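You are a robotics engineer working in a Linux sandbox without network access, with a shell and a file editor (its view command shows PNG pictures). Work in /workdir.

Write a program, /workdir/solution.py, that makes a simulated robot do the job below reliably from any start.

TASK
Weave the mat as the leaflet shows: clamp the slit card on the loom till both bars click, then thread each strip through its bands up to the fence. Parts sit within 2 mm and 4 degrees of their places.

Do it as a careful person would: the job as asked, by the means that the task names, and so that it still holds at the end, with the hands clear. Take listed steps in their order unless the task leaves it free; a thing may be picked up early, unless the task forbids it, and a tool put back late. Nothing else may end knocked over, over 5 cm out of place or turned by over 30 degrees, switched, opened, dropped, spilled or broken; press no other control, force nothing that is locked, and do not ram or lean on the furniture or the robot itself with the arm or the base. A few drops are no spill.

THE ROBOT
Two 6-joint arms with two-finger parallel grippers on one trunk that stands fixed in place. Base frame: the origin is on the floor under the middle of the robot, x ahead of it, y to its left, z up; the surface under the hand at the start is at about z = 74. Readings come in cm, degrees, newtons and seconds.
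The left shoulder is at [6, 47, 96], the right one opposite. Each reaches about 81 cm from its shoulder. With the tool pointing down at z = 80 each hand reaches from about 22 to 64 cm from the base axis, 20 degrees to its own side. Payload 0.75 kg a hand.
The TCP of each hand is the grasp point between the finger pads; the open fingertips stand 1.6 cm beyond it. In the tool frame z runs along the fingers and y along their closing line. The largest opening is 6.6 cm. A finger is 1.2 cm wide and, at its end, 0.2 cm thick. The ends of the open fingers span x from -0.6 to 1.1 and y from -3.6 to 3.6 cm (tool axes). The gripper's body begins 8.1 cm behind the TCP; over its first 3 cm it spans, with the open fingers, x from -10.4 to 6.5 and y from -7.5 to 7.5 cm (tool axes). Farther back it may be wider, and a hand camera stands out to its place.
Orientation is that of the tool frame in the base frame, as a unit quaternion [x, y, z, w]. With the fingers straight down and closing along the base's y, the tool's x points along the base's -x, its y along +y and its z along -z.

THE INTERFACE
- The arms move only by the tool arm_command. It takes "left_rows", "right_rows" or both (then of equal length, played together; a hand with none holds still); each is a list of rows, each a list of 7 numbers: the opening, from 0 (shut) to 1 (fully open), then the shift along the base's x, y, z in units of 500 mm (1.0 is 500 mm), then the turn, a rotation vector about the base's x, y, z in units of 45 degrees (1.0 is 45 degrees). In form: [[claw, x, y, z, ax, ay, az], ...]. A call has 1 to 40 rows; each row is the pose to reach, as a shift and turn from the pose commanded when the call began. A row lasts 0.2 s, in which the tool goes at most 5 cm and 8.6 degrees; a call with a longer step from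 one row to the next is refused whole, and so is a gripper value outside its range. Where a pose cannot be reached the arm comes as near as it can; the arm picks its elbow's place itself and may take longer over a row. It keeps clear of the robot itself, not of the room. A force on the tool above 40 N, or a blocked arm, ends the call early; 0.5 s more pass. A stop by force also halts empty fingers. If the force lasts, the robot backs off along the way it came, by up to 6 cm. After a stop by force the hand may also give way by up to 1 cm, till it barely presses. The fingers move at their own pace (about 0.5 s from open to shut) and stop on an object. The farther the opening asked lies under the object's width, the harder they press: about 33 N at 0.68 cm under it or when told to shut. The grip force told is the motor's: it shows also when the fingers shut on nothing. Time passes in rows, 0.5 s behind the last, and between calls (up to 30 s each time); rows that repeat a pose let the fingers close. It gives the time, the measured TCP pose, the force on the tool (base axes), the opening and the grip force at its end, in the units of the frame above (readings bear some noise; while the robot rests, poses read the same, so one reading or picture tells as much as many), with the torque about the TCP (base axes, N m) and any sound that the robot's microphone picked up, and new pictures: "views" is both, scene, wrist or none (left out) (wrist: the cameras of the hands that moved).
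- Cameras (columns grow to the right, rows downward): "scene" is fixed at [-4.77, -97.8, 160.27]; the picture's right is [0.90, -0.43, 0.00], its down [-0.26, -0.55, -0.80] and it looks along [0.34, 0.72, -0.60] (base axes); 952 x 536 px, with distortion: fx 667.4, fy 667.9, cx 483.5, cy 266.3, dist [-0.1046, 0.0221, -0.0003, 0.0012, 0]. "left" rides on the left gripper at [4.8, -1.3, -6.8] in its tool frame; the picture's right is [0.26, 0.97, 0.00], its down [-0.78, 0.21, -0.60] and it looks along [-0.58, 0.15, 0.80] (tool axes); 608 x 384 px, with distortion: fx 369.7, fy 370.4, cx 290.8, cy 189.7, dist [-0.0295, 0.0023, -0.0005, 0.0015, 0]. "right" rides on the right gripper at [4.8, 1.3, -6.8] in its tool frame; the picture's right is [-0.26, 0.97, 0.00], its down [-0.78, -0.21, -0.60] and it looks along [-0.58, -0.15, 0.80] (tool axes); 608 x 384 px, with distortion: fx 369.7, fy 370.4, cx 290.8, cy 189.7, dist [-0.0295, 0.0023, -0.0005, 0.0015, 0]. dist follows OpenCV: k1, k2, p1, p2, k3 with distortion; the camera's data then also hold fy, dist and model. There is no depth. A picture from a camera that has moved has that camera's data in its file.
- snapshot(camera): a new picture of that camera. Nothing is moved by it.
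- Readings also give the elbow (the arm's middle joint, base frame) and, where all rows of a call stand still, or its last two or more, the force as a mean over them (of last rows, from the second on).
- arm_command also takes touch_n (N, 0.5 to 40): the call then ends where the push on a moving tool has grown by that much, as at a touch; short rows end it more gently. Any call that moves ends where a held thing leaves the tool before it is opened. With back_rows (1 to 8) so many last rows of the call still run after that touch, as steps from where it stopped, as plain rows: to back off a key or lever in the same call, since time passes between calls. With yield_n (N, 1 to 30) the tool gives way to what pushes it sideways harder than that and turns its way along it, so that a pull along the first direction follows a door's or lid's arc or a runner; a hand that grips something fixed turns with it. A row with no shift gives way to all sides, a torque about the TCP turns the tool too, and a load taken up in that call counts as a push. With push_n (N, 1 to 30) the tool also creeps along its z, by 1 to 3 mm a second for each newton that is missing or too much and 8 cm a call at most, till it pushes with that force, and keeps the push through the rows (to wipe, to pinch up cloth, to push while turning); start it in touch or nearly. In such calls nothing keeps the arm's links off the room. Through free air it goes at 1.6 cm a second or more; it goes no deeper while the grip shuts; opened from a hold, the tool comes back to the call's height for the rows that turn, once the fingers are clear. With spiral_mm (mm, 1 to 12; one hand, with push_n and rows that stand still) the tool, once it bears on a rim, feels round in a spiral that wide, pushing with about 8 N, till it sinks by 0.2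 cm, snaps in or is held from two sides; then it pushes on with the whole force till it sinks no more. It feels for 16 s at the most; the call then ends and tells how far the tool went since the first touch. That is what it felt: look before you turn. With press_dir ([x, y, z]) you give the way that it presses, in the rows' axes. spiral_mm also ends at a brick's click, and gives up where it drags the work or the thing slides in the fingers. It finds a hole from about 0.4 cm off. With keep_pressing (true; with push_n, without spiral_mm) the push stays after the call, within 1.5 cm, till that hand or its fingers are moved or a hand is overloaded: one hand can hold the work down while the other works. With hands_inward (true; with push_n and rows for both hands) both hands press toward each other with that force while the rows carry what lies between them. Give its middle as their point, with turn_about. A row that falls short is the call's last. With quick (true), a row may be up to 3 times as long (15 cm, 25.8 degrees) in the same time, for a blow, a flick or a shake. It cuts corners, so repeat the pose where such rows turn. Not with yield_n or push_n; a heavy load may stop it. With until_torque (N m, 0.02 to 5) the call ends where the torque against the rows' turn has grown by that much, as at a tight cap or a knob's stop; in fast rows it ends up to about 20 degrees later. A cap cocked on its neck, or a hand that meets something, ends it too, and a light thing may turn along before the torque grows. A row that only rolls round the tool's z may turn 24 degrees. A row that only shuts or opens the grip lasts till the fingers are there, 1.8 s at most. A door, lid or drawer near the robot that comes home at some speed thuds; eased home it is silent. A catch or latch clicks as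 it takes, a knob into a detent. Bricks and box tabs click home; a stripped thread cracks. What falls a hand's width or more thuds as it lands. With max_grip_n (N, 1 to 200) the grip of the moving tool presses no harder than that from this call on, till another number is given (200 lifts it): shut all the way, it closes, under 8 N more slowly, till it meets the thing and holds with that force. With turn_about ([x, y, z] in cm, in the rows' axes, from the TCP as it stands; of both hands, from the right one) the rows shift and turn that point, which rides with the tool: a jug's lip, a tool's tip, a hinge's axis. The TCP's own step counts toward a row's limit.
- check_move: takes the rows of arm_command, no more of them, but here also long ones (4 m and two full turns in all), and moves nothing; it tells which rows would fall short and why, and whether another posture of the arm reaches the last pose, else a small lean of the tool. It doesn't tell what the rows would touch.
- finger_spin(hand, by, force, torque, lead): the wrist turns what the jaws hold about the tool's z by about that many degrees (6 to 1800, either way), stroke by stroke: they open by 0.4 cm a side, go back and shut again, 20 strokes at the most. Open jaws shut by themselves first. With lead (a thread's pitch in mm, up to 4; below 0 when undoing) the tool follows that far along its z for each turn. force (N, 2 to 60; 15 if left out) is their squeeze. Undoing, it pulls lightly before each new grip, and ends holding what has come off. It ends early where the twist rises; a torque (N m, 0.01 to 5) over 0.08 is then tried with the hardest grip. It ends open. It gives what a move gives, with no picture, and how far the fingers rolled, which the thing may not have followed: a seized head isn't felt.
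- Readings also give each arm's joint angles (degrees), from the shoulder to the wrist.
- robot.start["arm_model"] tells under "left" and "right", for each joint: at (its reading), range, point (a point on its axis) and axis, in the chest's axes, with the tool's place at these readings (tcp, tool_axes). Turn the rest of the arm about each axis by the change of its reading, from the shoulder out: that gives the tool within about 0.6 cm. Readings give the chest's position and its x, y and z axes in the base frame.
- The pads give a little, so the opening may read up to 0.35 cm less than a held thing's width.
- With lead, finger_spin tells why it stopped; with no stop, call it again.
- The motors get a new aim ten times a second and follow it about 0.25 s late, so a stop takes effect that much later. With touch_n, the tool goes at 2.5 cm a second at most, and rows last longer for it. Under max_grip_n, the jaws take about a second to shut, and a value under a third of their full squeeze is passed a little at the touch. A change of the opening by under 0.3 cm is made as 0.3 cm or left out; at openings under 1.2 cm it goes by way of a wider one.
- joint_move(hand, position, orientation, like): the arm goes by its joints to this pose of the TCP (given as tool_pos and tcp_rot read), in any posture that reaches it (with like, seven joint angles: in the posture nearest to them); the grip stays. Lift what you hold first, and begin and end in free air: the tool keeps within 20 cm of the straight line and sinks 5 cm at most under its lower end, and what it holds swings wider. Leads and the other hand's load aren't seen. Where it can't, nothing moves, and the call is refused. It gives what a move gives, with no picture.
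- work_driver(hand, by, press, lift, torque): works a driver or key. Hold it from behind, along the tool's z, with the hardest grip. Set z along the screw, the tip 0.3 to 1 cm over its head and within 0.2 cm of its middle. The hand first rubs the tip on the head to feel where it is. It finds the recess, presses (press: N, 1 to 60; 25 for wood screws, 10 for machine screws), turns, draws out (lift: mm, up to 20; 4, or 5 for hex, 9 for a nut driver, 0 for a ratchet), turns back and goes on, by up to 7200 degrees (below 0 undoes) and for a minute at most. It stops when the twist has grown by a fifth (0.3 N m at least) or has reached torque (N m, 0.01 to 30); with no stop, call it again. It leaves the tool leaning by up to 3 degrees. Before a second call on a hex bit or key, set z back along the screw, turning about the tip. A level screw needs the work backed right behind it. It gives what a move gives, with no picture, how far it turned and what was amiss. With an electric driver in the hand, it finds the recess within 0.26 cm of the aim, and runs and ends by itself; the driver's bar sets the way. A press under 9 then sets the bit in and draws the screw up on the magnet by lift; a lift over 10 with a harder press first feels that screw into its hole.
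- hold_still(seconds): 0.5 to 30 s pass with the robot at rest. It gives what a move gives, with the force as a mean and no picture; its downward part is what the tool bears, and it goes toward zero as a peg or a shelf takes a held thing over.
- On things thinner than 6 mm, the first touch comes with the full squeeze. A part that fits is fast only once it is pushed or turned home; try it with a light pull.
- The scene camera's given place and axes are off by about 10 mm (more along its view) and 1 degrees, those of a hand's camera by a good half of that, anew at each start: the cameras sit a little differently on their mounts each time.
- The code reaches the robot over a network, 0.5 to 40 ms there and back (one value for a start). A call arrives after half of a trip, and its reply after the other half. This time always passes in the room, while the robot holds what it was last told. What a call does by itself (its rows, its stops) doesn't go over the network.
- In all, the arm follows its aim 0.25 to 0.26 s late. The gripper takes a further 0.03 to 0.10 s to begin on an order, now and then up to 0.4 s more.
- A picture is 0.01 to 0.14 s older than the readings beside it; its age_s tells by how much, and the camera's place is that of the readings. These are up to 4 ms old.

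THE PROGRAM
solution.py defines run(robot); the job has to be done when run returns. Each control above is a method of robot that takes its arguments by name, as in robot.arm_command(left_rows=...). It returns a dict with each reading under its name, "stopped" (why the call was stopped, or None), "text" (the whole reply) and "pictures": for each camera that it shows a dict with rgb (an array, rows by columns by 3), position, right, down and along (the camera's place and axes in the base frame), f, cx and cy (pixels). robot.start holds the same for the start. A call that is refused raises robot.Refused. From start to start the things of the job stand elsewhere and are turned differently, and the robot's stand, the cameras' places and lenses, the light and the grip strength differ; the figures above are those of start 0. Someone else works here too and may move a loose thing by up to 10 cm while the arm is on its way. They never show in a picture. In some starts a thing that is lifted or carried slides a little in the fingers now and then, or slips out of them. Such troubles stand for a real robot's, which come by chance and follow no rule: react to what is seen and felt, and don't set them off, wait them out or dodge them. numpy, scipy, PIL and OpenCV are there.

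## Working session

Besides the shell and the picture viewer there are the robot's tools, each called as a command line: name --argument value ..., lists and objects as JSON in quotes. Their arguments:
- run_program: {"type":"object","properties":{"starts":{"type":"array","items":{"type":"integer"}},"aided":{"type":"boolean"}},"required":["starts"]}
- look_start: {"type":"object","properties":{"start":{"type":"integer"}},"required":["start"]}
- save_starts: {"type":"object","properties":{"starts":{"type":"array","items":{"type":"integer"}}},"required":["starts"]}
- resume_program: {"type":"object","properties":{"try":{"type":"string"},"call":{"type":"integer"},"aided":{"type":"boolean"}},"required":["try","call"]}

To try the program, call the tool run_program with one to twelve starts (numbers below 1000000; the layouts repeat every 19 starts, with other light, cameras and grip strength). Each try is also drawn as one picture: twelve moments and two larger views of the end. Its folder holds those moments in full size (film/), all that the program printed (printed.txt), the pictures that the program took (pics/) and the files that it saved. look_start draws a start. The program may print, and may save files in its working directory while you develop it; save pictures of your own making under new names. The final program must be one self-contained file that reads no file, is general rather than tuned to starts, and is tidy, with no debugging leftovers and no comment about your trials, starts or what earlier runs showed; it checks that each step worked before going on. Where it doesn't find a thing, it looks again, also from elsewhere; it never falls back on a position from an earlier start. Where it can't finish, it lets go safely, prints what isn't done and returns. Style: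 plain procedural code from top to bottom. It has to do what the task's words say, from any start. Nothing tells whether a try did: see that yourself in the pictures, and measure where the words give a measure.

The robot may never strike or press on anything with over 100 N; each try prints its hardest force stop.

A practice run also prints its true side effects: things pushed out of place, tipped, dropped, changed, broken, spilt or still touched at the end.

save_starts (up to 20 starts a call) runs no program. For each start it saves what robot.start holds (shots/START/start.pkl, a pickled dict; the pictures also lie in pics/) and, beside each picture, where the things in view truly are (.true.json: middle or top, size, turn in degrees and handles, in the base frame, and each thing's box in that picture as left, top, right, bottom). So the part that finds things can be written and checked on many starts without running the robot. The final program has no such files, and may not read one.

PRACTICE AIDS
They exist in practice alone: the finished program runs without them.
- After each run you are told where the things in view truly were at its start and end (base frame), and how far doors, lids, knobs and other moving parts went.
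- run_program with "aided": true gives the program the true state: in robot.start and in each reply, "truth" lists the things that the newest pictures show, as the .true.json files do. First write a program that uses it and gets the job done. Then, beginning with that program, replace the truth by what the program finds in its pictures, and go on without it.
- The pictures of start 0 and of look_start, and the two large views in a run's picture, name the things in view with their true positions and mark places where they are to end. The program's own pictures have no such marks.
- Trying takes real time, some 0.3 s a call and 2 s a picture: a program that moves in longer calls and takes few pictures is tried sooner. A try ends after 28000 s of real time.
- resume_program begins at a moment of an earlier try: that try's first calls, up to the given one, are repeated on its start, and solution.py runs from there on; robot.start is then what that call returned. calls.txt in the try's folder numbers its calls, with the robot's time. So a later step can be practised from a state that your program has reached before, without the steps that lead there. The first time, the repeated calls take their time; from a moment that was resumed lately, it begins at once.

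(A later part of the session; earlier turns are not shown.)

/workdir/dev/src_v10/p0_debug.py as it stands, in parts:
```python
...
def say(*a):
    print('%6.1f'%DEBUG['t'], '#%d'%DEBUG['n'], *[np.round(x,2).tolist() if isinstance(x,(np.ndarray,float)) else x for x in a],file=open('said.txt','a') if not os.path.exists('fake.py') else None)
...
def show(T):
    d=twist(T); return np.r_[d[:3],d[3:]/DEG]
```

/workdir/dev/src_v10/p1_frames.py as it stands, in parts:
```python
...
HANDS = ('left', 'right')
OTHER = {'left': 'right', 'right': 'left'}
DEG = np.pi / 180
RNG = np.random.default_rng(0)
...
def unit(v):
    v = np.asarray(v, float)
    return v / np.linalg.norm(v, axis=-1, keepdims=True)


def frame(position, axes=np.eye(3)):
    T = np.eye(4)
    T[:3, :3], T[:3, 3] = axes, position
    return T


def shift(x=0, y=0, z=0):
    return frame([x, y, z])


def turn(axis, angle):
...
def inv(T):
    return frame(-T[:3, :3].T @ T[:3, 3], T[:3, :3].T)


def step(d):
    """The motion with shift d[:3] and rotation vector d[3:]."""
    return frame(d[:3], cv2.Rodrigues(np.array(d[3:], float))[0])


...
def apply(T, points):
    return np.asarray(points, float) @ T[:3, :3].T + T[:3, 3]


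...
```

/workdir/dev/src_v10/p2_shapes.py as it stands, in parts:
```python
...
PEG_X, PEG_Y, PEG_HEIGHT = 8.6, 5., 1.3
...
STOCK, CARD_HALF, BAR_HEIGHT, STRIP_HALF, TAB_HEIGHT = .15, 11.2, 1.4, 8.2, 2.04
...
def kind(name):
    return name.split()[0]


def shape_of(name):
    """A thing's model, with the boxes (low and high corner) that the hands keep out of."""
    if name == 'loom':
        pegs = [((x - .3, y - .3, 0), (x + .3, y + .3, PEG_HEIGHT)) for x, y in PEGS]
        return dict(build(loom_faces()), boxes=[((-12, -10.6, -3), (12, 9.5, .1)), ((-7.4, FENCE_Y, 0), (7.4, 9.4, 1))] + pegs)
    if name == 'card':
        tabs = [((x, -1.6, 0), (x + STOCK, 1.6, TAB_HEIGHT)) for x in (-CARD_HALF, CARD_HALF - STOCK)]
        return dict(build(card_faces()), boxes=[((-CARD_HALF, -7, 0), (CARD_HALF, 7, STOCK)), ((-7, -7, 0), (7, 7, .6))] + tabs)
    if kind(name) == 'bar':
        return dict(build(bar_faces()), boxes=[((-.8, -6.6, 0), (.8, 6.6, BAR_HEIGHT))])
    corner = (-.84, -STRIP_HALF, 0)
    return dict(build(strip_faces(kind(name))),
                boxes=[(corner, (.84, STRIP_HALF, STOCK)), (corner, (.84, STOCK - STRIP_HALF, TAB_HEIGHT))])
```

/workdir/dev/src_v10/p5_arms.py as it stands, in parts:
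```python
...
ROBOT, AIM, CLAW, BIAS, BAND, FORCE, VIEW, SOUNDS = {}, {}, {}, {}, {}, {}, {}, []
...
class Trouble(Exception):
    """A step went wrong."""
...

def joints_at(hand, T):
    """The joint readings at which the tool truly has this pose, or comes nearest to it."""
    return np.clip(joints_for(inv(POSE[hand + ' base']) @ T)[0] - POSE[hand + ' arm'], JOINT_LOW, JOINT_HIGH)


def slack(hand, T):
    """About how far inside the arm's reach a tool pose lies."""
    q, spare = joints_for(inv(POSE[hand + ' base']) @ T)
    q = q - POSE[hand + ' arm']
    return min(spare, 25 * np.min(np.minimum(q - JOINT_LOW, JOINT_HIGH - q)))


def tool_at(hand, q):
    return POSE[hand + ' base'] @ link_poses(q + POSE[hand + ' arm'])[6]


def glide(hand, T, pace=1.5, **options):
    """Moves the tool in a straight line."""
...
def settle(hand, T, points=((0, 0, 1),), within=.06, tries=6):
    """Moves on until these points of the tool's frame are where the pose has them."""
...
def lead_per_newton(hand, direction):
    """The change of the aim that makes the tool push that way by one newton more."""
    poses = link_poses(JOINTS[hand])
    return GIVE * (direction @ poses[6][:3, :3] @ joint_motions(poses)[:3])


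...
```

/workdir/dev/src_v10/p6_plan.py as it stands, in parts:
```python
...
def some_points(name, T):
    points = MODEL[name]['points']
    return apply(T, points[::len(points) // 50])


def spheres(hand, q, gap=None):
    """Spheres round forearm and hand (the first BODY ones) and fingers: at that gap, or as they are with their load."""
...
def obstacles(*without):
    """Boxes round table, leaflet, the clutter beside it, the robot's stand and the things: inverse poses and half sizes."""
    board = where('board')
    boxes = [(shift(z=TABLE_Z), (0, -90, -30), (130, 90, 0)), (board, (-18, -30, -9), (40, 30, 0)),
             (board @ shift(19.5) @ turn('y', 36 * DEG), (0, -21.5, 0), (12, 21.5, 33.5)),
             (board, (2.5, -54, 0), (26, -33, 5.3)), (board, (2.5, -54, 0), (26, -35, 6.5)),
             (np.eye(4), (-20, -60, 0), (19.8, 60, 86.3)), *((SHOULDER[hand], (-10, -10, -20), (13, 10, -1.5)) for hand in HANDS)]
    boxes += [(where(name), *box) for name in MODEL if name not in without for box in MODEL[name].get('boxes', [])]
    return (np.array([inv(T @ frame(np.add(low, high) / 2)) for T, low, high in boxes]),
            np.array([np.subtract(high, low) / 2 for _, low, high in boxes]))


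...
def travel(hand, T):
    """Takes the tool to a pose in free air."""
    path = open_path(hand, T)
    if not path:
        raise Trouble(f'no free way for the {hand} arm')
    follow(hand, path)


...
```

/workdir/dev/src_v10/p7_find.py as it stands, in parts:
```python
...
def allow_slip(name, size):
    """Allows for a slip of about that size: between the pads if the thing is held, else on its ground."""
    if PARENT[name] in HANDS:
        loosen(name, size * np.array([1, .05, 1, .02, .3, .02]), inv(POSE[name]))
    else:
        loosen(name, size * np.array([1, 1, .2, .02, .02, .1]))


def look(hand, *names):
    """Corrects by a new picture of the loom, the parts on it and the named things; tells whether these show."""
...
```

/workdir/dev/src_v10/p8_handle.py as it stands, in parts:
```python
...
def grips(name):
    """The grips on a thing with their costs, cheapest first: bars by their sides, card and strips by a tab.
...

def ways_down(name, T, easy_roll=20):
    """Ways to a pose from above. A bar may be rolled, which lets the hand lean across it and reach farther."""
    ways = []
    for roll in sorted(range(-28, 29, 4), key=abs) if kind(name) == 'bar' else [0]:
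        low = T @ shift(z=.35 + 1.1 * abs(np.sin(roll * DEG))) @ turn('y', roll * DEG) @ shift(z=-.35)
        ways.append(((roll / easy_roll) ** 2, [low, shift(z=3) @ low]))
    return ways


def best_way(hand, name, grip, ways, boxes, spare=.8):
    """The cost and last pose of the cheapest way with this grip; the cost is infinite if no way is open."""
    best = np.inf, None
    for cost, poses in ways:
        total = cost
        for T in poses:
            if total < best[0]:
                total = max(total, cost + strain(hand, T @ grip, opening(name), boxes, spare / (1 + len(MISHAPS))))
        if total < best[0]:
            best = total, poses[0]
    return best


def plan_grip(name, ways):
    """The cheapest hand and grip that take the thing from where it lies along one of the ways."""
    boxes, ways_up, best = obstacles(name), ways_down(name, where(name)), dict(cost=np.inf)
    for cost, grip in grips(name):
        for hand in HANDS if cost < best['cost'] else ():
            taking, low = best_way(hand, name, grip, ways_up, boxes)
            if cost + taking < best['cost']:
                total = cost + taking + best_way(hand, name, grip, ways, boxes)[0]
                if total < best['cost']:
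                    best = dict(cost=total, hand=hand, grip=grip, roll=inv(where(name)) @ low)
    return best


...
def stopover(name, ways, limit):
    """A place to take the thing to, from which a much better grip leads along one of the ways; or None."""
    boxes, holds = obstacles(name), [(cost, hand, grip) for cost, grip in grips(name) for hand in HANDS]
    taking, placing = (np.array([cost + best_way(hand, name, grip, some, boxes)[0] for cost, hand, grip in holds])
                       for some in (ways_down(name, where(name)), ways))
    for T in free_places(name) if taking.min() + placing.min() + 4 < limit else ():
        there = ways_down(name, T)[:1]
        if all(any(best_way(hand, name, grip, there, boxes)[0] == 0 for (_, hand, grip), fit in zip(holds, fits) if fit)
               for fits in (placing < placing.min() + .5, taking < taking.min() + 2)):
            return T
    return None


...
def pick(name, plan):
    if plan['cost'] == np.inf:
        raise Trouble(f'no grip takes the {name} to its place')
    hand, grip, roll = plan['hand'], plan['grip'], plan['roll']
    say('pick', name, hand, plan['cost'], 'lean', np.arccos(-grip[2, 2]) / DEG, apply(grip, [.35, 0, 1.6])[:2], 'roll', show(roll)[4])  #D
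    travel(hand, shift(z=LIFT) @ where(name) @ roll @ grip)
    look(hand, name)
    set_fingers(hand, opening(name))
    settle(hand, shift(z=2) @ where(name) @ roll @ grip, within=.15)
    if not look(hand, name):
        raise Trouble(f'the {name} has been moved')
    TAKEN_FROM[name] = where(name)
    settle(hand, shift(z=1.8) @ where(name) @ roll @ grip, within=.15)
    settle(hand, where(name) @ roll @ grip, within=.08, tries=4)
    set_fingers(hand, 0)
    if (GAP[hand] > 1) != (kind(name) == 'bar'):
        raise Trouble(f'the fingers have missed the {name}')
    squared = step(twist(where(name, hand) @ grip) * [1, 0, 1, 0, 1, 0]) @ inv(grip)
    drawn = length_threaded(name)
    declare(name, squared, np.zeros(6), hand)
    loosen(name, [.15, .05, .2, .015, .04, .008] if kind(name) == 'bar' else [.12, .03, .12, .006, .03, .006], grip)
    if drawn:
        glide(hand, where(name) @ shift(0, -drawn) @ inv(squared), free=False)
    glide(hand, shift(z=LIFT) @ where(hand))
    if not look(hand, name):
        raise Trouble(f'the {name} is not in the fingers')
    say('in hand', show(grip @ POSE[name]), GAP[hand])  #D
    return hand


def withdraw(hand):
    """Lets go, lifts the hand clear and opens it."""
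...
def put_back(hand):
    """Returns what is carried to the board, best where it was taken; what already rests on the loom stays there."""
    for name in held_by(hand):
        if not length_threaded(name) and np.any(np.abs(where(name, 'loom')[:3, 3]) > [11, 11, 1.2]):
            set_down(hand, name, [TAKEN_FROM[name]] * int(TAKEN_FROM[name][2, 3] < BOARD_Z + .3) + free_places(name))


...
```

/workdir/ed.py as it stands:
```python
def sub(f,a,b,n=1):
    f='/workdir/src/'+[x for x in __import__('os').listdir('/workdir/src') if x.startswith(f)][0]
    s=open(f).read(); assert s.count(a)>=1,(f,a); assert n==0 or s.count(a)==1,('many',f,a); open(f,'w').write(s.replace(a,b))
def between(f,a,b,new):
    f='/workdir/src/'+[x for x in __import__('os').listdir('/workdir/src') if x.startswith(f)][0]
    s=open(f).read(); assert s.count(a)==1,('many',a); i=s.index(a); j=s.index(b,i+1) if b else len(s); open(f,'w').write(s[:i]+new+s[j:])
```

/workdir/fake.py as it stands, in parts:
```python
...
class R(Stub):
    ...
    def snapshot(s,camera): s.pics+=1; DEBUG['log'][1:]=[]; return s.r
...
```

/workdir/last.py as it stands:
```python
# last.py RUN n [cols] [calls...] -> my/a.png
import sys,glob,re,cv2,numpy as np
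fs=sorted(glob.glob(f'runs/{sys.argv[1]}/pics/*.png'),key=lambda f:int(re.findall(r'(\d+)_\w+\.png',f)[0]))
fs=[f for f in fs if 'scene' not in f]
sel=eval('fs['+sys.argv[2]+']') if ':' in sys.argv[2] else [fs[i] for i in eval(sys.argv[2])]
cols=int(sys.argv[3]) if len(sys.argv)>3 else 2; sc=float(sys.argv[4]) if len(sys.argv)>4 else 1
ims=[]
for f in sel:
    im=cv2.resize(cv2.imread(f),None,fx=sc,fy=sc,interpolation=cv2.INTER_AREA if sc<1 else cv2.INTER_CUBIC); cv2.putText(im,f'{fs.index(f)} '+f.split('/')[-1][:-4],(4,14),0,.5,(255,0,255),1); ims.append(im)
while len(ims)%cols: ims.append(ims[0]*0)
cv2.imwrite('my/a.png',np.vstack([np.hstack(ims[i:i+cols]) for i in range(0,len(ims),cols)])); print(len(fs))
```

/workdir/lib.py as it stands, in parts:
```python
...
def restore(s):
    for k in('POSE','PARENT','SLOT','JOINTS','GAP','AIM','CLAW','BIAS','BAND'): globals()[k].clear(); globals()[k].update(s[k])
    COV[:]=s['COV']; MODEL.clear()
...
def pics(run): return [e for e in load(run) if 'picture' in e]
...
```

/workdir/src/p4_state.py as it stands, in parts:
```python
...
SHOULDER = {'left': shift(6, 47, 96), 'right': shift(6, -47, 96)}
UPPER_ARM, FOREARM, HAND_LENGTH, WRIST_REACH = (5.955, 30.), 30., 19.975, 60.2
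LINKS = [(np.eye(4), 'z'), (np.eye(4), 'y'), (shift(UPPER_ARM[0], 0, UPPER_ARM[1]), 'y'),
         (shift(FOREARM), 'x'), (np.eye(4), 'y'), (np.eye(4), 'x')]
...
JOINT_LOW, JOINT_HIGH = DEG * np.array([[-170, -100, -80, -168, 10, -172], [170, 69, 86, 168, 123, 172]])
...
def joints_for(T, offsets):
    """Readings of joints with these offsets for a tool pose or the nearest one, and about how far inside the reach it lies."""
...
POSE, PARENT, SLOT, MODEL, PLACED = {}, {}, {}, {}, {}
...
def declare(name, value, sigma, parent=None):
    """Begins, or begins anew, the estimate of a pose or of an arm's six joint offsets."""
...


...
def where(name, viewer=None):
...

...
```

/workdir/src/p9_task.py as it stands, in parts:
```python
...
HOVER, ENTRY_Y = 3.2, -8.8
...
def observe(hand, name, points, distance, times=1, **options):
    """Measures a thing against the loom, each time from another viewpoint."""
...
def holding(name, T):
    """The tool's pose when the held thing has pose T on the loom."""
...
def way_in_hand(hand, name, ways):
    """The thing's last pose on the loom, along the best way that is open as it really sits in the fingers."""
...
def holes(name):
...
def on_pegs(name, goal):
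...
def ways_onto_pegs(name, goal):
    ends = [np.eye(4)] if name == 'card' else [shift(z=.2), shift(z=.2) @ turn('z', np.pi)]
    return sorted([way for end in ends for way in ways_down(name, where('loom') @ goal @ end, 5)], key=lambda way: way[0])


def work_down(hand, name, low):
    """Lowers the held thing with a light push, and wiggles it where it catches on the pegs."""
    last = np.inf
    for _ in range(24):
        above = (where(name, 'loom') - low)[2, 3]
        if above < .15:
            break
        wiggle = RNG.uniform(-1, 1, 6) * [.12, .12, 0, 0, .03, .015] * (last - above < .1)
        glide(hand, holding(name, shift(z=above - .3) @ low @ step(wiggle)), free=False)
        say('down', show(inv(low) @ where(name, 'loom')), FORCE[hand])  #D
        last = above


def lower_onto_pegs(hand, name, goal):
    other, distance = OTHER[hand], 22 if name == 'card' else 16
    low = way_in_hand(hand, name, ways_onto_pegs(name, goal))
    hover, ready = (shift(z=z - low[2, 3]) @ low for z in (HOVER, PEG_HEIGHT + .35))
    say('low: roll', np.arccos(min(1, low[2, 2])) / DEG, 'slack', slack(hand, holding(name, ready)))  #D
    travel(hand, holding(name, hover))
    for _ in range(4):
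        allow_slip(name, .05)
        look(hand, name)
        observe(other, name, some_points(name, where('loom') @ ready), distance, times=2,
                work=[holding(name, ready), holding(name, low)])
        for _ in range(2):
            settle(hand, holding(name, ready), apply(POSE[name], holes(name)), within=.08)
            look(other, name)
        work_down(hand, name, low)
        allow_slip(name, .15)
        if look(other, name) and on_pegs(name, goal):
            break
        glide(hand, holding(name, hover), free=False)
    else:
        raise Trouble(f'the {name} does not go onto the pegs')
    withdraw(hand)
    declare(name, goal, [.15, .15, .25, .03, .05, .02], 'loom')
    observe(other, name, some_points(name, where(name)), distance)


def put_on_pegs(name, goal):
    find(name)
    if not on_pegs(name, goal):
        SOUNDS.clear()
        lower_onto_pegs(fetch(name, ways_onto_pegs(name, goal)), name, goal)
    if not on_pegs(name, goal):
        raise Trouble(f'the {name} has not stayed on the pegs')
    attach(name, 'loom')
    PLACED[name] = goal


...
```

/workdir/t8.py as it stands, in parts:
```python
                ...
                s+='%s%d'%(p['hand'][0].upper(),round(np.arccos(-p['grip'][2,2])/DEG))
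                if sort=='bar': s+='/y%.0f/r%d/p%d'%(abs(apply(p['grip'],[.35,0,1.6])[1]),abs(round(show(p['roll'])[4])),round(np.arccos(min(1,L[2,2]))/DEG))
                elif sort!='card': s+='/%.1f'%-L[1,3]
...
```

View /workdir/my/a.png

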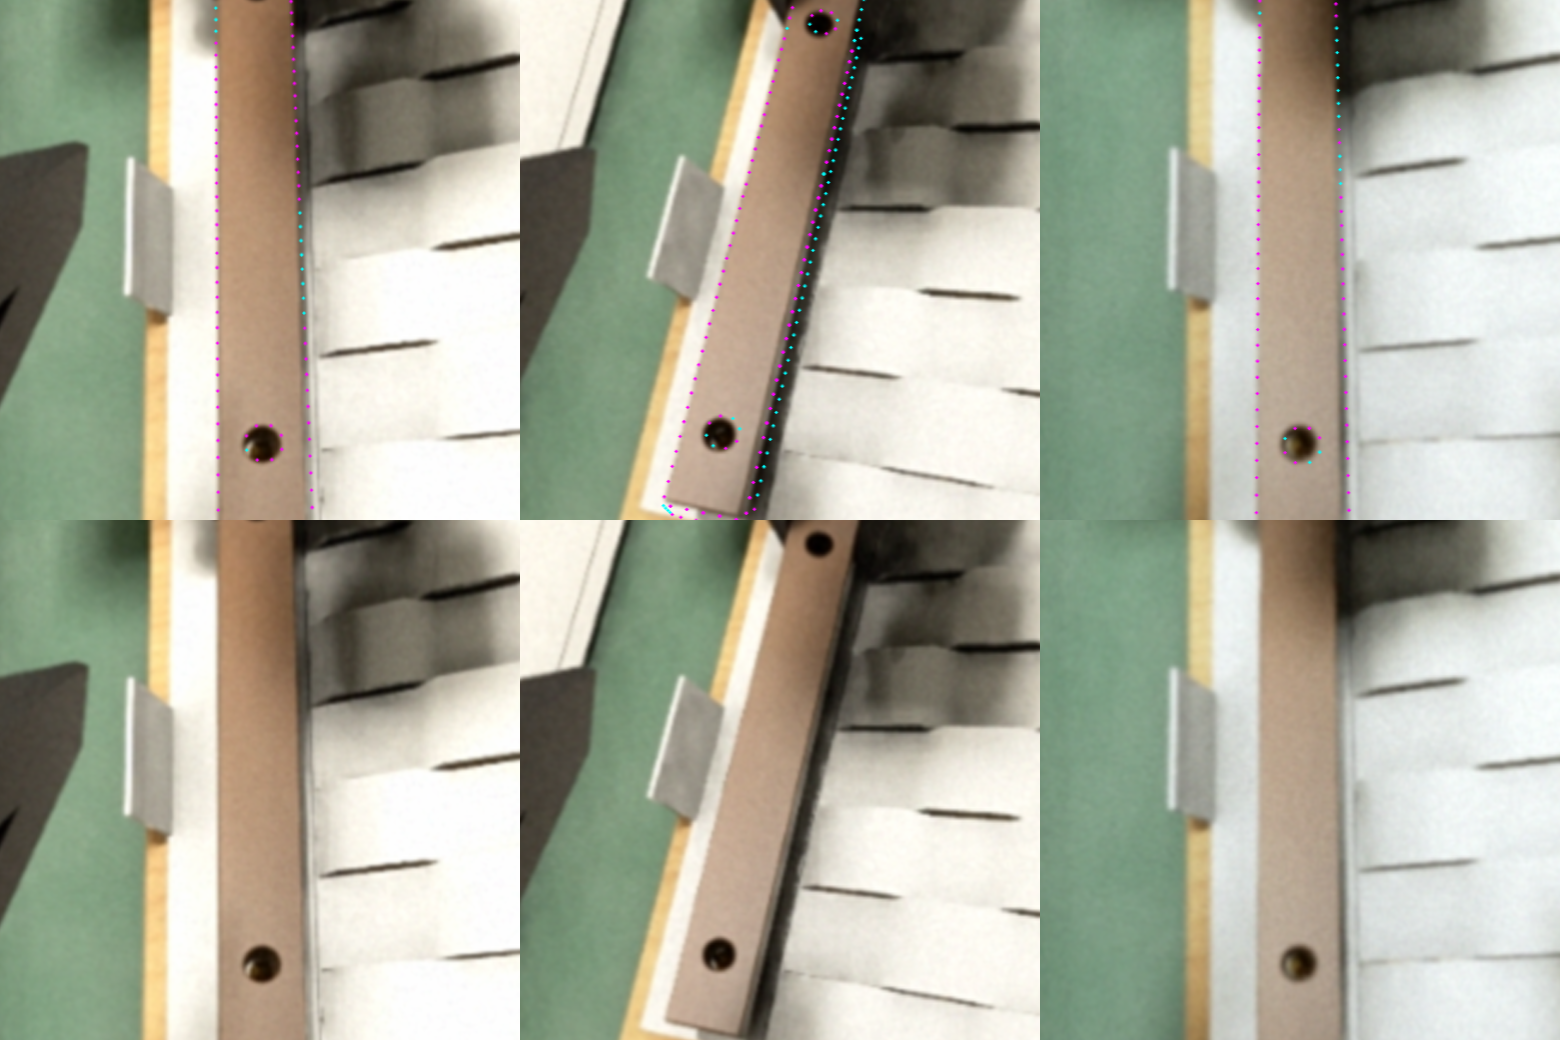

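```bash
cd /workdir && export OPENBLAS_NUM_THREADS=1
grep -n "joints_for\|JOINT_HIGH\|HOVER" src/p[1-9]*.py fake.py | cut -c1-170
python3 - <<'E'
from ed import *
between('p4','def joints_for(T):','# ---------------------------------------------------------------- what is known','''def joints_for(T, offsets):
    """Readings of joints with these offsets for a tool pose or the nearest one, and about how far inside the reach it lies."""
    wrist = T[:3, 3] - HAND_LENGTH * T[:3, 2]
    upper, crank, distance = np.hypot(*UPPER_ARM), np.arctan2(*UPPER_ARM), min(np.linalg.norm(wrist), WRIST_REACH)
    rise = np.arccos(min((upper ** 2 + distance ** 2 - FOREARM ** 2) / (2 * upper * distance), 1))
    waist, wanted = np.arctan2(wrist[1], wrist[0]), np.arccos(unit(wrist)[2]) - rise - crank
    shoulder = min(wanted, JOINT_HIGH[1] + offsets[1])
    x, _, z = apply(inv(turn('z', waist) @ turn('y', shoulder) @ LINKS[2][0]), wrist)
    elbow = np.arctan2(-z, x)
    M = turn('y', -shoulder - elbow) @ turn('z', -waist) @ T @ turn('y', -np.pi / 2)
    q = np.array([waist, shoulder, elbow, np.arctan2(M[1, 0], -M[2, 0]), np.arccos(np.clip(M[0, 0], -1, 1)),
                  np.arctan2(M[0, 1], M[0, 2])]) - offsets
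    to_limit = np.min([q - JOINT_LOW, JOINT_HIGH - q]) + shoulder - wanted
    return np.clip(q, JOINT_LOW, JOINT_HIGH), min(WRIST_REACH - np.linalg.norm(wrist), 25 * to_limit)


''')
E
sed -n 20,50p src/p4_state.py; cat ed.py
```

```text
src/p4_state.py:9:JOINT_LOW, JOINT_HIGH = DEG * np.array([[-170, -100, -80, -168, 10, -172], [170, 69, 86, 168, 123, 172]])
src/p4_state.py:26:def joints_for(T):
src/p5_arms.py:111:    return np.clip(joints_for(inv(POSE[hand + ' base']) @ T)[0] - POSE[hand + ' arm'], JOINT_LOW, JOINT_HIGH)
src/p5_arms.py:116:    q, spare = joints_for(inv(POSE[hand + ' base']) @ T)
src/p5_arms.py:118:    return min(spare, 25 * np.min(np.minimum(q - JOINT_LOW, JOINT_HIGH - q)))
src/p9_task.py:4:HOVER, ENTRY_Y = 3.2, -8.8
src/p9_task.py:106:    hover, ready = (shift(z=z - low[2, 3]) @ low for z in (HOVER, PEG_HEIGHT + .35))
fake.py:8:        s.cmd[h]=T; a=joints_for(inv(SHOULDER[h])@T)[0]; s.q[h]=q=np.clip(s.q[h],a+sag(a)-STICKING,a+sag(a)+STICKING); P=aimed_pose(h,q)
def joint_motions(poses):
    """The motion of the tool, in its own frame, for a turn of each joint."""
    back = inv(poses[6])
    return np.array([adjoint(back @ T)[:, 3 + 'xyz'.index(axis)] for T, (_, axis) in zip(poses, LINKS)]).T


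def joints_for(T, offsets):
    """Readings of joints with these offsets for a tool pose or the nearest one, and about how far inside the reach it lies."""
    wrist = T[:3, 3] - HAND_LENGTH * T[:3, 2]
    upper, crank, distance = np.hypot(*UPPER_ARM), np.arctan2(*UPPER_ARM), min(np.linalg.norm(wrist), WRIST_REACH)
    rise = np.arccos(min((upper ** 2 + distance ** 2 - FOREARM ** 2) / (2 * upper * distance), 1))
    waist, wanted = np.arctan2(wrist[1], wrist[0]), np.arccos(unit(wrist)[2]) - rise - crank
    shoulder = min(wanted, JOINT_HIGH[1] + offsets[1])
    x, _, z = apply(inv(turn('z', waist) @ turn('y', shoulder) @ LINKS[2][0]), wrist)
    elbow = np.arctan2(-z, x)
    M = turn('y', -shoulder - elbow) @ turn('z', -waist) @ T @ turn('y', -np.pi / 2)
    q = np.array([waist, shoulder, elbow, np.arctan2(M[1, 0], -M[2, 0]), np.arccos(np.clip(M[0, 0], -1, 1)),
                  np.arctan2(M[0, 1], M[0, 2])]) - offsets
    to_limit = np.min([q - JOINT_LOW, JOINT_HIGH - q]) + shoulder - wanted
    return np.clip(q, JOINT_LOW, JOINT_HIGH), min(WRIST_REACH - np.linalg.norm(wrist), 25 * to_limit)


# ---------------------------------------------------------------- what is known, and how well
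# One Kalman filter holds the errors of both arms, the mounts of the cameras and the poses of all things.

POSE, PARENT, SLOT, MODEL, PLACED = {}, {}, {}, {}, {}
COV = np.zeros((132, 132))
JOINTS, GAP = {}, {}
SHAPE_ERROR = np.diag([.015, .015, .025, .002, .002, .001]) ** 2


def sub(f,a,b,n=1):
    f='/workdir/src/'+[x for x in __import__('os').listdir('/workdir/src') if x.startswith(f)][0]
    s=open(f).read(); assert s.count(a)>=1,(f,a); assert n==0 or s.count(a)==1,('many',f,a); open(f,'w').write(s.replace(a,b))
def between(f,a,b,new):
    f='/workdir/src/'+[x for x in __import__('os').listdir('/workdir/src') if x.startswith(f)][0]
    s=open(f).read(); assert s.count(a)==1,('many',a); i=s.index(a); j=s.index(b,i+1) if b else len(s); open(f,'w').write(s[:i]+new+s[j:])
```

```bash
cd /workdir && export OPENBLAS_NUM_THREADS=1; python3 - <<'E'
from ed import *
between('p5','def joints_at(hand, T):','def tool_at','''def joints_at(hand, T):
    """The joint readings at which the tool truly has this pose, or comes nearest to it."""
    return joints_for(inv(POSE[hand + ' base']) @ T, POSE[hand + ' arm'])[0]


def slack(hand, T):
    """About how far inside the arm's reach a tool pose lies."""
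    return joints_for(inv(POSE[hand + ' base']) @ T, POSE[hand + ' arm'])[1]


''')
sub('p4','''    """Readings of joints with these offsets for a tool pose or the nearest one, and about how far inside the reach it lies."""''',
'''    """What joints with these offsets read at a tool pose, or at the nearest one, and the reach that is left."""''')
between('p8','def ways_down(','def best_way','''def ways_down(name, T, easy_roll=20, axis=.35):
    """Ways to a pose from above. A bar may be rolled, which lets the hand lean across it and reach farther."""
    ways = []
    for roll in sorted(range(-28, 29, 4), key=abs) if kind(name) == 'bar' else [0]:
        low = T @ shift(z=axis + .8 * abs(np.sin(roll * DEG))) @ turn('y', roll * DEG) @ shift(z=-axis)
        ways.append(((roll / easy_roll) ** 2, [low, shift(z=3) @ low]))
    return ways


def ways_up(name, grip):
    """Ways to take a thing. A far bar may also be met askew, since it swings square as the fingers shut."""
    pivot = frame(apply(grip, [.35, 0, 1.6]))
    return [(cost + (swing / 10) ** 2, poses) for swing in ((0, -15, 15) if kind(name) == 'bar' else [0])
            for cost, poses in ways_down(name, where(name) @ pivot @ turn('z', swing * DEG) @ inv(pivot))]


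''')
sub('p8',"boxes, ways_up, best = obstacles(name), ways_down(name, where(name)), dict(cost=np.inf)","boxes, best = obstacles(name), dict(cost=np.inf)")
sub('p8',"best_way(hand, name, grip, ways_up, boxes)","best_way(hand, name, grip, ways_up(name, grip), boxes)")
sub('p8',"""    taking, placing = (np.array([cost + best_way(hand, name, grip, some, boxes)[0] for cost, hand, grip in holds])
                       for some in (ways_down(name, where(name)), ways))
""","""    taking, placing = np.transpose([[cost + best_way(hand, name, grip, some, boxes)[0] for some in (ways_up(name, grip), ways)]
                                    for cost, hand, grip in holds])
""")
sub('p8',"grip=grip, roll=inv(where(name)) @ low)","grip=grip, approach=inv(where(name)) @ low @ grip)")
sub('p8',"hand, grip, roll = plan['hand'], plan['grip'], plan['roll']","hand, grip, approach = plan['hand'], plan['grip'], plan['approach']")
sub('p8',"'roll', show(roll)[4])","'roll', show(approach @ inv(grip))[4:])")
sub('p8',"@ roll @ grip","@ approach",0)
sub('p8',"""> [11, 11, 1.2]):
""","""> [11, 11, 1.2]):
            glide(hand, shift(z=3) @ where(hand), free=False)
""")
sub('p9',"ways_down(name, where('loom') @ goal @ end, 5)","ways_down(name, where('loom') @ goal @ end, 5, .1)")
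between('p9','def work_down(','def put_on_pegs','''def work_down(hand, name, low):
    """Lowers the held thing with a light push, and wiggles it where it catches on the pegs."""
    last = np.inf
    for enough in np.linspace(.15, .35, 24):
        above = (where(name, 'loom') - low)[2, 3]
        if above < enough:
            break
        caught = last - above < .1
        wiggle = RNG.uniform(-1, 1, 6) * [.1, .12, 0, 0, .03, .015] * caught
        glide(hand, holding(name, shift(z=above - .3) @ low @ step(wiggle)), free=False,
              lead=2 * caught * lead_per_newton(hand, [0, 0, -1]))
        say('down', show(inv(low) @ where(name, 'loom')), FORCE[hand])  #D
        last = above


def lower_onto_pegs(hand, name, goal):
    other, distance = OTHER[hand], 22 if name == 'card' else 16
    low = way_in_hand(hand, name, ways_onto_pegs(name, goal))
    hover, ready = (shift(z=z - low[2, 3]) @ low for z in (HOVER, PEG_HEIGHT + .35))
    say('low: roll', np.arccos(min(1, low[2, 2])) / DEG, 'slack', slack(hand, holding(name, ready)))  #D
    travel(hand, holding(name, hover))
    for _ in range(4):
        allow_slip(name, .05)
        look(hand, name)
        observe(other, name, some_points(name, where('loom') @ ready), distance, times=2,
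                work=[holding(name, ready), holding(name, low)])
        for _ in range(2):
            settle(hand, holding(name, ready), apply(POSE[name], holes(name)), within=.08)
            look(other, name)
        work_down(hand, name, low)
        allow_slip(name, .15)
        look(hand, name)
        if look(other, name) and on_pegs(name, goal):
            break
        glide(hand, shift(z=2.5) @ where(hand), free=False)
    else:
        raise Trouble(f'the {name} does not go onto the pegs')
    withdraw(hand)
    declare(name, goal, [.15, .15, .25, .03, .05, .02], 'loom')
    observe(other, name, some_points(name, where(name)), distance)


''')
s=open('fake.py').read().replace("joints_for(inv(SHOULDER[h])@T)[0]","joints_for(inv(SHOULDER[h])@T,np.zeros(6))[0]"); open('fake.py','w').write(s)
s=open('t8.py').read().replace("abs(round(show(p['roll'])[4]))","abs(round(show(p['approach']@inv(p['grip']))[4]))+100*abs(round(show(p['approach']@inv(p['grip']))[5]))"); open('t8.py','w').write(s)
E
timeout 560 python3 t8.py "[2,5,15,0]" & timeout 560 python3 t8.py "[2]" "(1.2,0.5)"; wait
```

```text
2 [55.5 -1.4] L15(0.2) VIA R35/y6/r0/p20(19.7) L30/y6/r1520/p0(6.0) R0/0.3(0.1) R20/0.3(0.5) R5/0.3(0.1) R20/2.3(1.2) R15/0.3(0.3) R25/2.3(1.5) 24s
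2 [56.7 -0.9] L15(0.3) VIA R35/y6/r0/p24(80.1) VIA R30/y4/r1524/p0(57.0) R5/0.3(0.1) R20/0.3(0.7) R10/0.3(0.2) R25/2.3(1.5) R15/0.7(0.5) R20/6.5(3.6) 29s
5 [50.5  8.6] L15(0.3) L35/y2/r12/p0(2.1) R20/y4/r20/p0(2.5) R15/0.3(0.3) R25/3.0(1.7) R15/1.9(0.9) R20/6.5(2.7) R20/2.3(1.2) VIA R30/5.0(2.7) 14s
15 [50.5 -6.4] L20(0.4) R20/y6/r12/p4(3.4) L25/y2/r16/p0(1.5) R0/0.3(0.1) R0/0.3(0.1) R0/0.3(0.1) R0/0.3(0.1) R0/0.3(0.1) R10/0.3(0.2) 12s
0 [45.5  3.6] L0(0.0) L25/y2/r0/p0(0.9) R10/y2/r4/p0(0.3) R0/0.3(0.1) R5/0.3(0.1) R0/0.3(0.1) R10/0.3(0.3) R0/0.3(0.1) R15/0.7(0.6) 6s
```

```bash
cd /workdir && export OPENBLAS_NUM_THREADS=1; cat > t34.py <<'E'
from t8 import *
def which(hand,T,gap,boxes):
    c,r=spheres(hand,joints_at(hand,T),gap); backs,halves=boxes
    out=np.abs(c@backs[:,:3,:3].transpose(0,2,1)+backs[:,None,:3,3])-halves[:,None]
    d=np.linalg.norm(np.maximum(out,0),axis=2)+np.minimum(out.max(2),0)-r
    b,s=np.unravel_index(d.argmin(),d.shape); return 'room %.2f box %s sphere %d slack %.2f'%(d.min(),halves[b],s,slack(hand,T))
for run in sys.argv[1:]:
    P=pics(run); e=[e for e in P if e['state']['PARENT']['card']=='loom'][2]; restore(e['state']); PLACED.clear()
    goal=shift(PEG_X,0,STOCK); print(run)
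    for name in('bar 1','bar 2'):
        boxes=obstacles(name)
        for what in('take','place')[:1+(name=='bar 1')]:
          for hand in HANDS:
            res=[]
            for c,g in grips(name):
                k,low=best_way(hand,name,g,ways_up(name,g) if what=='take' else ways_onto_pegs(name,goal),boxes)
                if low is not None: res.append((c+k,g,low))
                if res and c>min(r[0] for r in res): break
            if res:
                k,g,low=min(res,key=lambda r:r[0]); ref=where(name) if what=='take' else where('loom')
                print(' ',name,what,hand,'%.1f'%k,'lean %.0f y %.1f'%(np.arccos(-g[2,2])/DEG,apply(g,[.35,0,1.6])[1]),'roll %.0f'%(np.arccos(min(1,low[2,2]))/DEG),'swing %.0f'%show(inv(ref)@low)[5]*(what=='take'),which(hand,low@g,2.6,boxes))
E
python3 t34.py 021_start211 021_start230 021_start249 > /tmp/a.txt & python3 t34.py 021_start268 021_start287 017_start40 >/tmp/b.txt; wait; cat /tmp/a.txt /tmp/b.txt
```

```text
Traceback (most recent call last):
  File "/workdir/t34.py", line 8, in <module>
    P=pics(run); e=[e for e in P if e['state']['PARENT']['card']=='loom'][2]; restore(e['state']); PLACED.clear()
                                    ~~~~~~~~~~~~~~~~~~~~^^^^^^^^
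KeyError: 'card'
Traceback (most recent call last):
  File "/workdir/t34.py", line 8, in <module>
    P=pics(run); e=[e for e in P if e['state']['PARENT']['card']=='loom'][2]; restore(e['state']); PLACED.clear()
                                    ~~~~~~~~~~~~~~~~~~~~^^^^^^^^
KeyError: 'card'
```

```bash
cd /workdir && export OPENBLAS_NUM_THREADS=1; sed -i "s/\['PARENT'\]\['card'\]/['PARENT'].get('card')/" t34.py
python3 t34.py 021_start211 021_start230 021_start249 > /tmp/a.txt & python3 t34.py 021_start268 021_start287 017_start40 >/tmp/b.txt; wait; cat /tmp/a.txt /tmp/b.txt
```

```text
021_start211
  bar 1 take right 59.4 lean 25 y 2.0 roll 28 swing -15 room -0.08 box [29.  30.   4.5] sphere 18 slack 1.77
  bar 1 place left 81.2 lean 30 y -5.5 roll 24  room -0.09 box [7.  7.  0.3] sphere 66 slack 1.03
  bar 1 place right 92.4 lean 30 y -5.5 roll 28  room -0.16 box [7.  7.  0.3] sphere 22 slack 1.44
  bar 2 take left 3.5 lean 15 y 5.5 roll 24 swing 0 room 0.00 box [29.  30.   4.5] sphere 20 slack 1.57
021_start230
  bar 1 take left 3.6 lean 15 y -5.5 roll 24 swing 0 room 0.04 box [29.  30.   4.5] sphere 20 slack 1.53
  bar 1 place left 86.0 lean 30 y -5.5 roll 24  room -0.18 box [7.  7.  0.3] sphere 66 slack 1.04
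  bar 1 place right 93.1 lean 25 y 5.5 roll 28  room -0.16 box [7.  7.  0.3] sphere 22 slack 0.89
021_start249
  bar 1 take right 58.6 lean 25 y 2.0 roll 28 swing -15 room -0.06 box [29.  30.   4.5] sphere 18 slack 1.69
  bar 1 place left 94.5 lean 30 y -5.5 roll 24  room -0.35 box [7.  7.  0.3] sphere 66 slack 0.93
  bar 1 place right 91.4 lean 25 y 5.5 roll 28  room -0.13 box [7.  7.  0.3] sphere 22 slack 0.89
  bar 2 take left 3.7 lean 15 y 5.5 roll 24 swing 0 room 0.01 box [29.  30.   4.5] sphere 20 slack 1.46
021_start268
  bar 1 take right 62.5 lean 25 y -2.0 roll 28 swing -15 room -0.14 box [29.  30.   4.5] sphere 18 slack 1.74
  bar 1 place left 84.9 lean 30 y -5.5 roll 24  room -0.16 box [7.  7.  0.3] sphere 66 slack 1.04
  bar 1 place right 92.0 lean 30 y -5.5 roll 28  room -0.15 box [7.  7.  0.3] sphere 22 slack 1.43
  bar 2 take left 3.6 lean 15 y -5.5 roll 24 swing 0 room 0.01 box [29.  30.   4.5] sphere 20 slack 1.52
021_start287
  bar 1 take right 57.3 lean 25 y 2.0 roll 28 swing -15 room -0.04 box [29.  30.   4.5] sphere 18 slack 1.82
  bar 1 place left 86.1 lean 30 y -5.5 roll 24  room -0.18 box [7.  7.  0.3] sphere 66 slack 0.95
  bar 1 place right 90.3 lean 25 y 5.5 roll 28  room -0.11 box [7.  7.  0.3] sphere 22 slack 0.93
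  bar 2 take left 2.6 lean 15 y 2.0 roll 28 swing -0 room 0.03 box [29.  30.   4.5] sphere 20 slack 1.95
017_start40
  bar 1 take right 58.7 lean 25 y -3.5 roll 28 swing -15 room -0.06 box [29.  30.   4.5] sphere 18 slack 2.02
  bar 1 place left 83.0 lean 30 y -5.5 roll 24  room -0.12 box [7.  7.  0.3] sphere 66 slack 0.98
  bar 1 place right 92.1 lean 30 y -5.5 roll 28  room -0.15 box [7.  7.  0.3] sphere 22 slack 1.38
  bar 2 take left 3.7 lean 15 y 5.5 roll 24 swing 0 room 0.02 box [29.  30.   4.5] sphere 20 slack 1.41
```

```bash
cd /workdir && export OPENBLAS_NUM_THREADS=1; python3 - <<'E'
from ed import *
sub('p6',"(board, (-18, -30, -9), (40, 30, 0))","(board, (-18, -30, -9), (40, 30, -.15))")
sub('p2',"((-7, -7, 0), (7, 7, .6))","((-6.5, -7, 0), (6.5, 7, .6))")
E
python3 t34.py 021_start211 021_start249 > /tmp/a.txt & python3 t34.py 021_start268 >/tmp/b.txt; wait; cat /tmp/a.txt /tmp/b.txt
grep joint_move runs/020_start205/calls.txt | awk 'NR%2' | tr '\n' ';'; ls runs/020_start205/pics/*.png | sed 's/.*\///; s/.png//; s/_left/L/; s/_right/R/' | grep -v scene | sort -n | awk '{printf "%d:%s ", NR-1, $0}' | cut -c400-1900
```

```text
021_start211
  bar 1 take right 5.4 lean 25 y 2.0 roll 28 swing -15 room 0.07 box [29.   30.    4.42] sphere 18 slack 1.77
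  bar 1 place left 26.1 lean 35 y 5.5 roll 24  room 0.01 box [6.5 7.  0.3] sphere 28 slack 1.70
  bar 1 place right 34.2 lean 35 y -5.5 roll 28  room 0.02 box [6.5 7.  0.3] sphere 26 slack 1.84
  bar 2 take left 2.6 lean 15 y 2.0 roll 28 swing 0 room 0.11 box [29.   30.    4.42] sphere 20 slack 1.93
021_start249
  bar 1 take right 5.5 lean 25 y 2.0 roll 28 swing -15 room 0.09 box [29.   30.    4.42] sphere 18 slack 1.69
  bar 1 place left 84.7 lean 35 y -5.5 roll 24  room -0.17 box [11.2   7.    0.07] sphere 62 slack 1.45
  bar 1 place right 34.2 lean 30 y -5.5 roll 28  room 0.01 box [6.5 7.  0.3] sphere 72 slack 1.60
  bar 2 take left 2.7 lean 15 y 2.0 roll 28 swing 0 room 0.12 box [29.   30.    4.42] sphere 20 slack 1.83
021_start268
  bar 1 take right 5.5 lean 25 y -2.0 roll 28 swing -15 room 0.01 box [29.   30.    4.42] sphere 18 slack 1.74
  bar 1 place left 26.3 lean 35 y -5.5 roll 24  room 0.02 box [11.2   7.    0.07] sphere 62 slack 1.57
  bar 1 place right 34.2 lean 30 y -5.5 roll 28  room 0.00 box [6.5 7.  0.3] sphere 72 slack 1.60
  bar 2 take left 2.6 lean 15 y -2.0 roll 28 swing 0 room 0.11 box [29.   30.    4.42] sphere 20 slack 1.88
1 0.9 s joint_move;339 680.8 s joint_move;629 1188.4 s joint_move;671 1295.6 s joint_move;788 1464.7 s joint_move;1144 2014.7 s joint_move;1184 2113.3 s joint_move;1:213R 52:216R 53:218R 54:238R 55:246R 56:251R 57:267R 58:270R 59:274R 60:280R 61:282R 62:284L 63:303R 64:305L 65:325R 66:328L 67:346R 68:348L 69:380R 70:382L 71:385R 72:389R 73:397R 74:399R 75:402L 76:440R 77:442L 78:469L 79:479L 80:485R 81:493L 82:496L 83:498R 84:500R 85:505R 86:510R 87:512R 88:514L 89:516L 90:527R 91:529L 92:555L 93:557L 94:564L 95:569R 96:579L 97:582L 98:584R 99:588R 100:591R 101:599R 102:603R 103:605L 104:636R 105:638L 106:663L 107:665L 108:668L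 109:670L 110:679R 111:681R 112:683R 113:685R 114:687R 115:693L 116:695L 117:697R 118:699R 119:702R 120:710R 121:724R 122:726R 123:729R 124:731R 125:734R 126:742R 127:745R 128:747L 129:767R 130:769L 131:787R 132:789L 133:807R 134:809L 135:842R 136:845R 137:848R 138:851R 139:857R 140:861R 141:863L 142:881R 143:883L 144:905R 145:907L 146:933L 147:945L 148:948R 149:950R 150:953R 151:961R 152:963R 153:965L 154:994R 155:996L 156:1021L 157:1029L 158:1033R 159:1044L 160:1046L 161:1048R 162:1051R 163:1054R 164:1063R 165:1065R 166:1068L 167:1083R 168:1085L 169:1099R 170:1102L 171:1130L 172:1142L 173:1145R 174:1153L 175:1155L 176:1158R 177:1169L 178:1171L 179:1174R 180:1184L 181:1186L 182:1189R 183:1204R 184:1206R 185:1208R 186:1212L 187:1214L 188:1216L 189:1218L 190:1220L 191:1223L 192:1225L 193:1227L 194:1229L 195:1231L 196:1233L 197:1235L 198:1237L 199:1239L 
```

```bash
cd /workdir && python3 last.py 020_start205 "[61,62,63,64,67,68]" 2
```

```text
200
```

View /workdir/my/a.png

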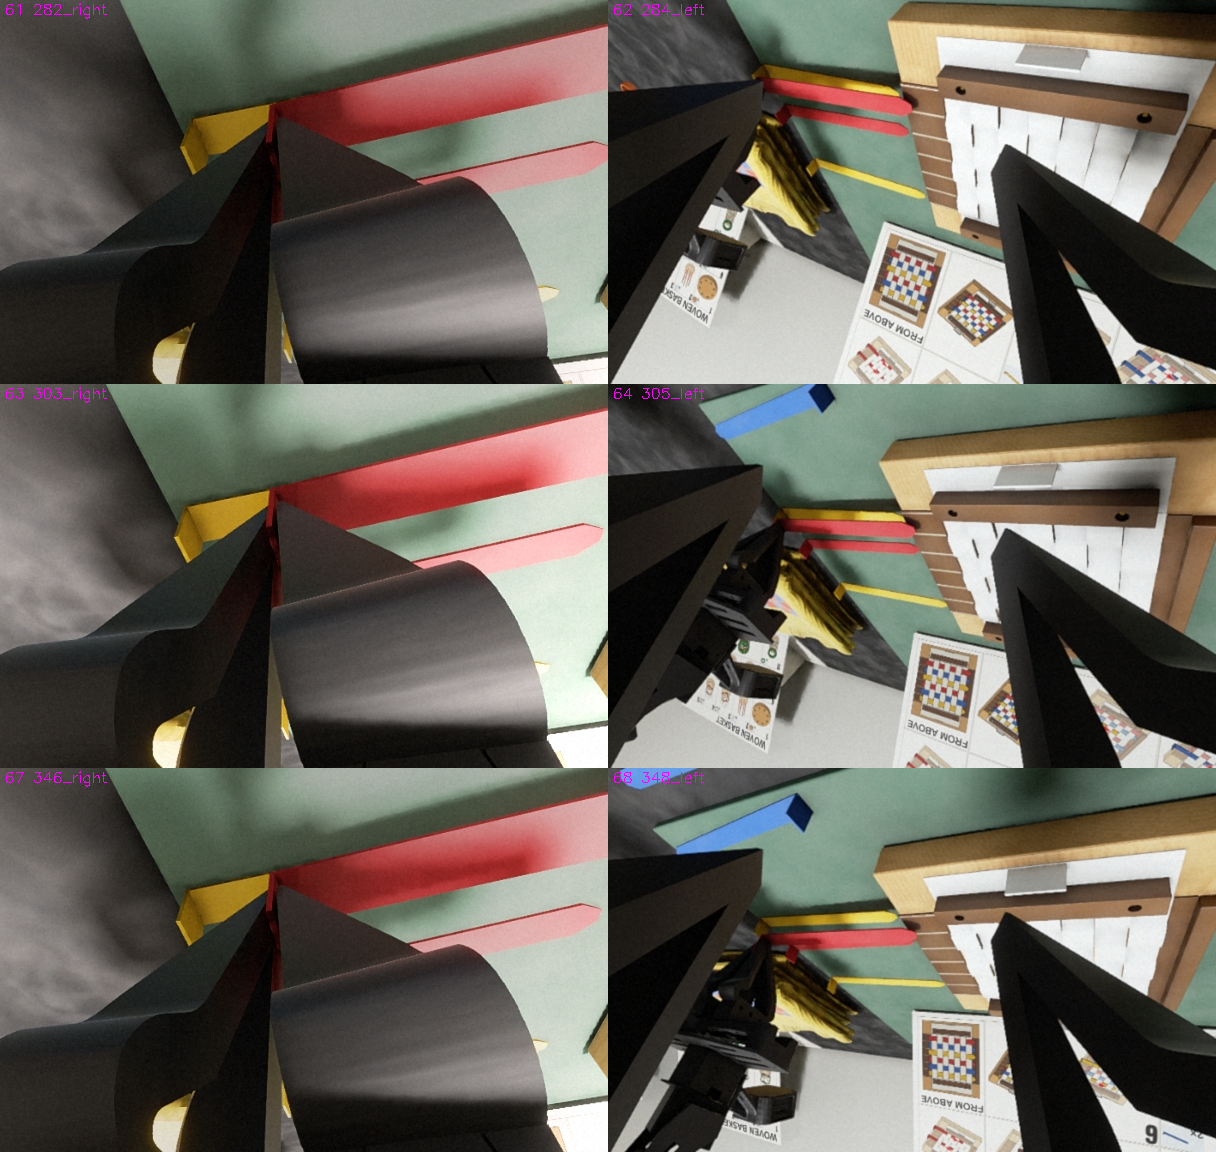

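```bash
cd /workdir; awk '{if($4=="snapshot")n++; if(n>=60 && n<=62) printf "%s:%s:%s ", $1,$2,substr($4,1,1)}' runs/020_start205/calls.txt; cat > solution.py <<'E'
def run(robot):
    for cam in ('left', 'right', 'scene'):
        r = robot.snapshot(camera=cam)
        t = r.get('truth', []); t = t['things'] if isinstance(t, dict) else t
    for x in t:
        if x['centre'][2] > 76.5 and 'shirt' not in x['name']: print({k: v for k, v in x.items() if k != 'box'})
    print(robot.hold_still(seconds=.5)['text'][:900])
E
```

```text
249:568.3:s 250:573.2:a 251:573.2:s 252:574.6:a 253:575.6:a 254:576.7:a 255:577.8:a 256:578.9:a 257:580.0:a 258:581.2:a 259:582.3:a 260:583.4:a 261:584.7:a 262:586.1:a 263:587.4:a 264:588.5:a 265:589.6:a 266:590.7:a 267:591.9:a 268:592.8:a 269:592.8:s 270:594.7:a 
```

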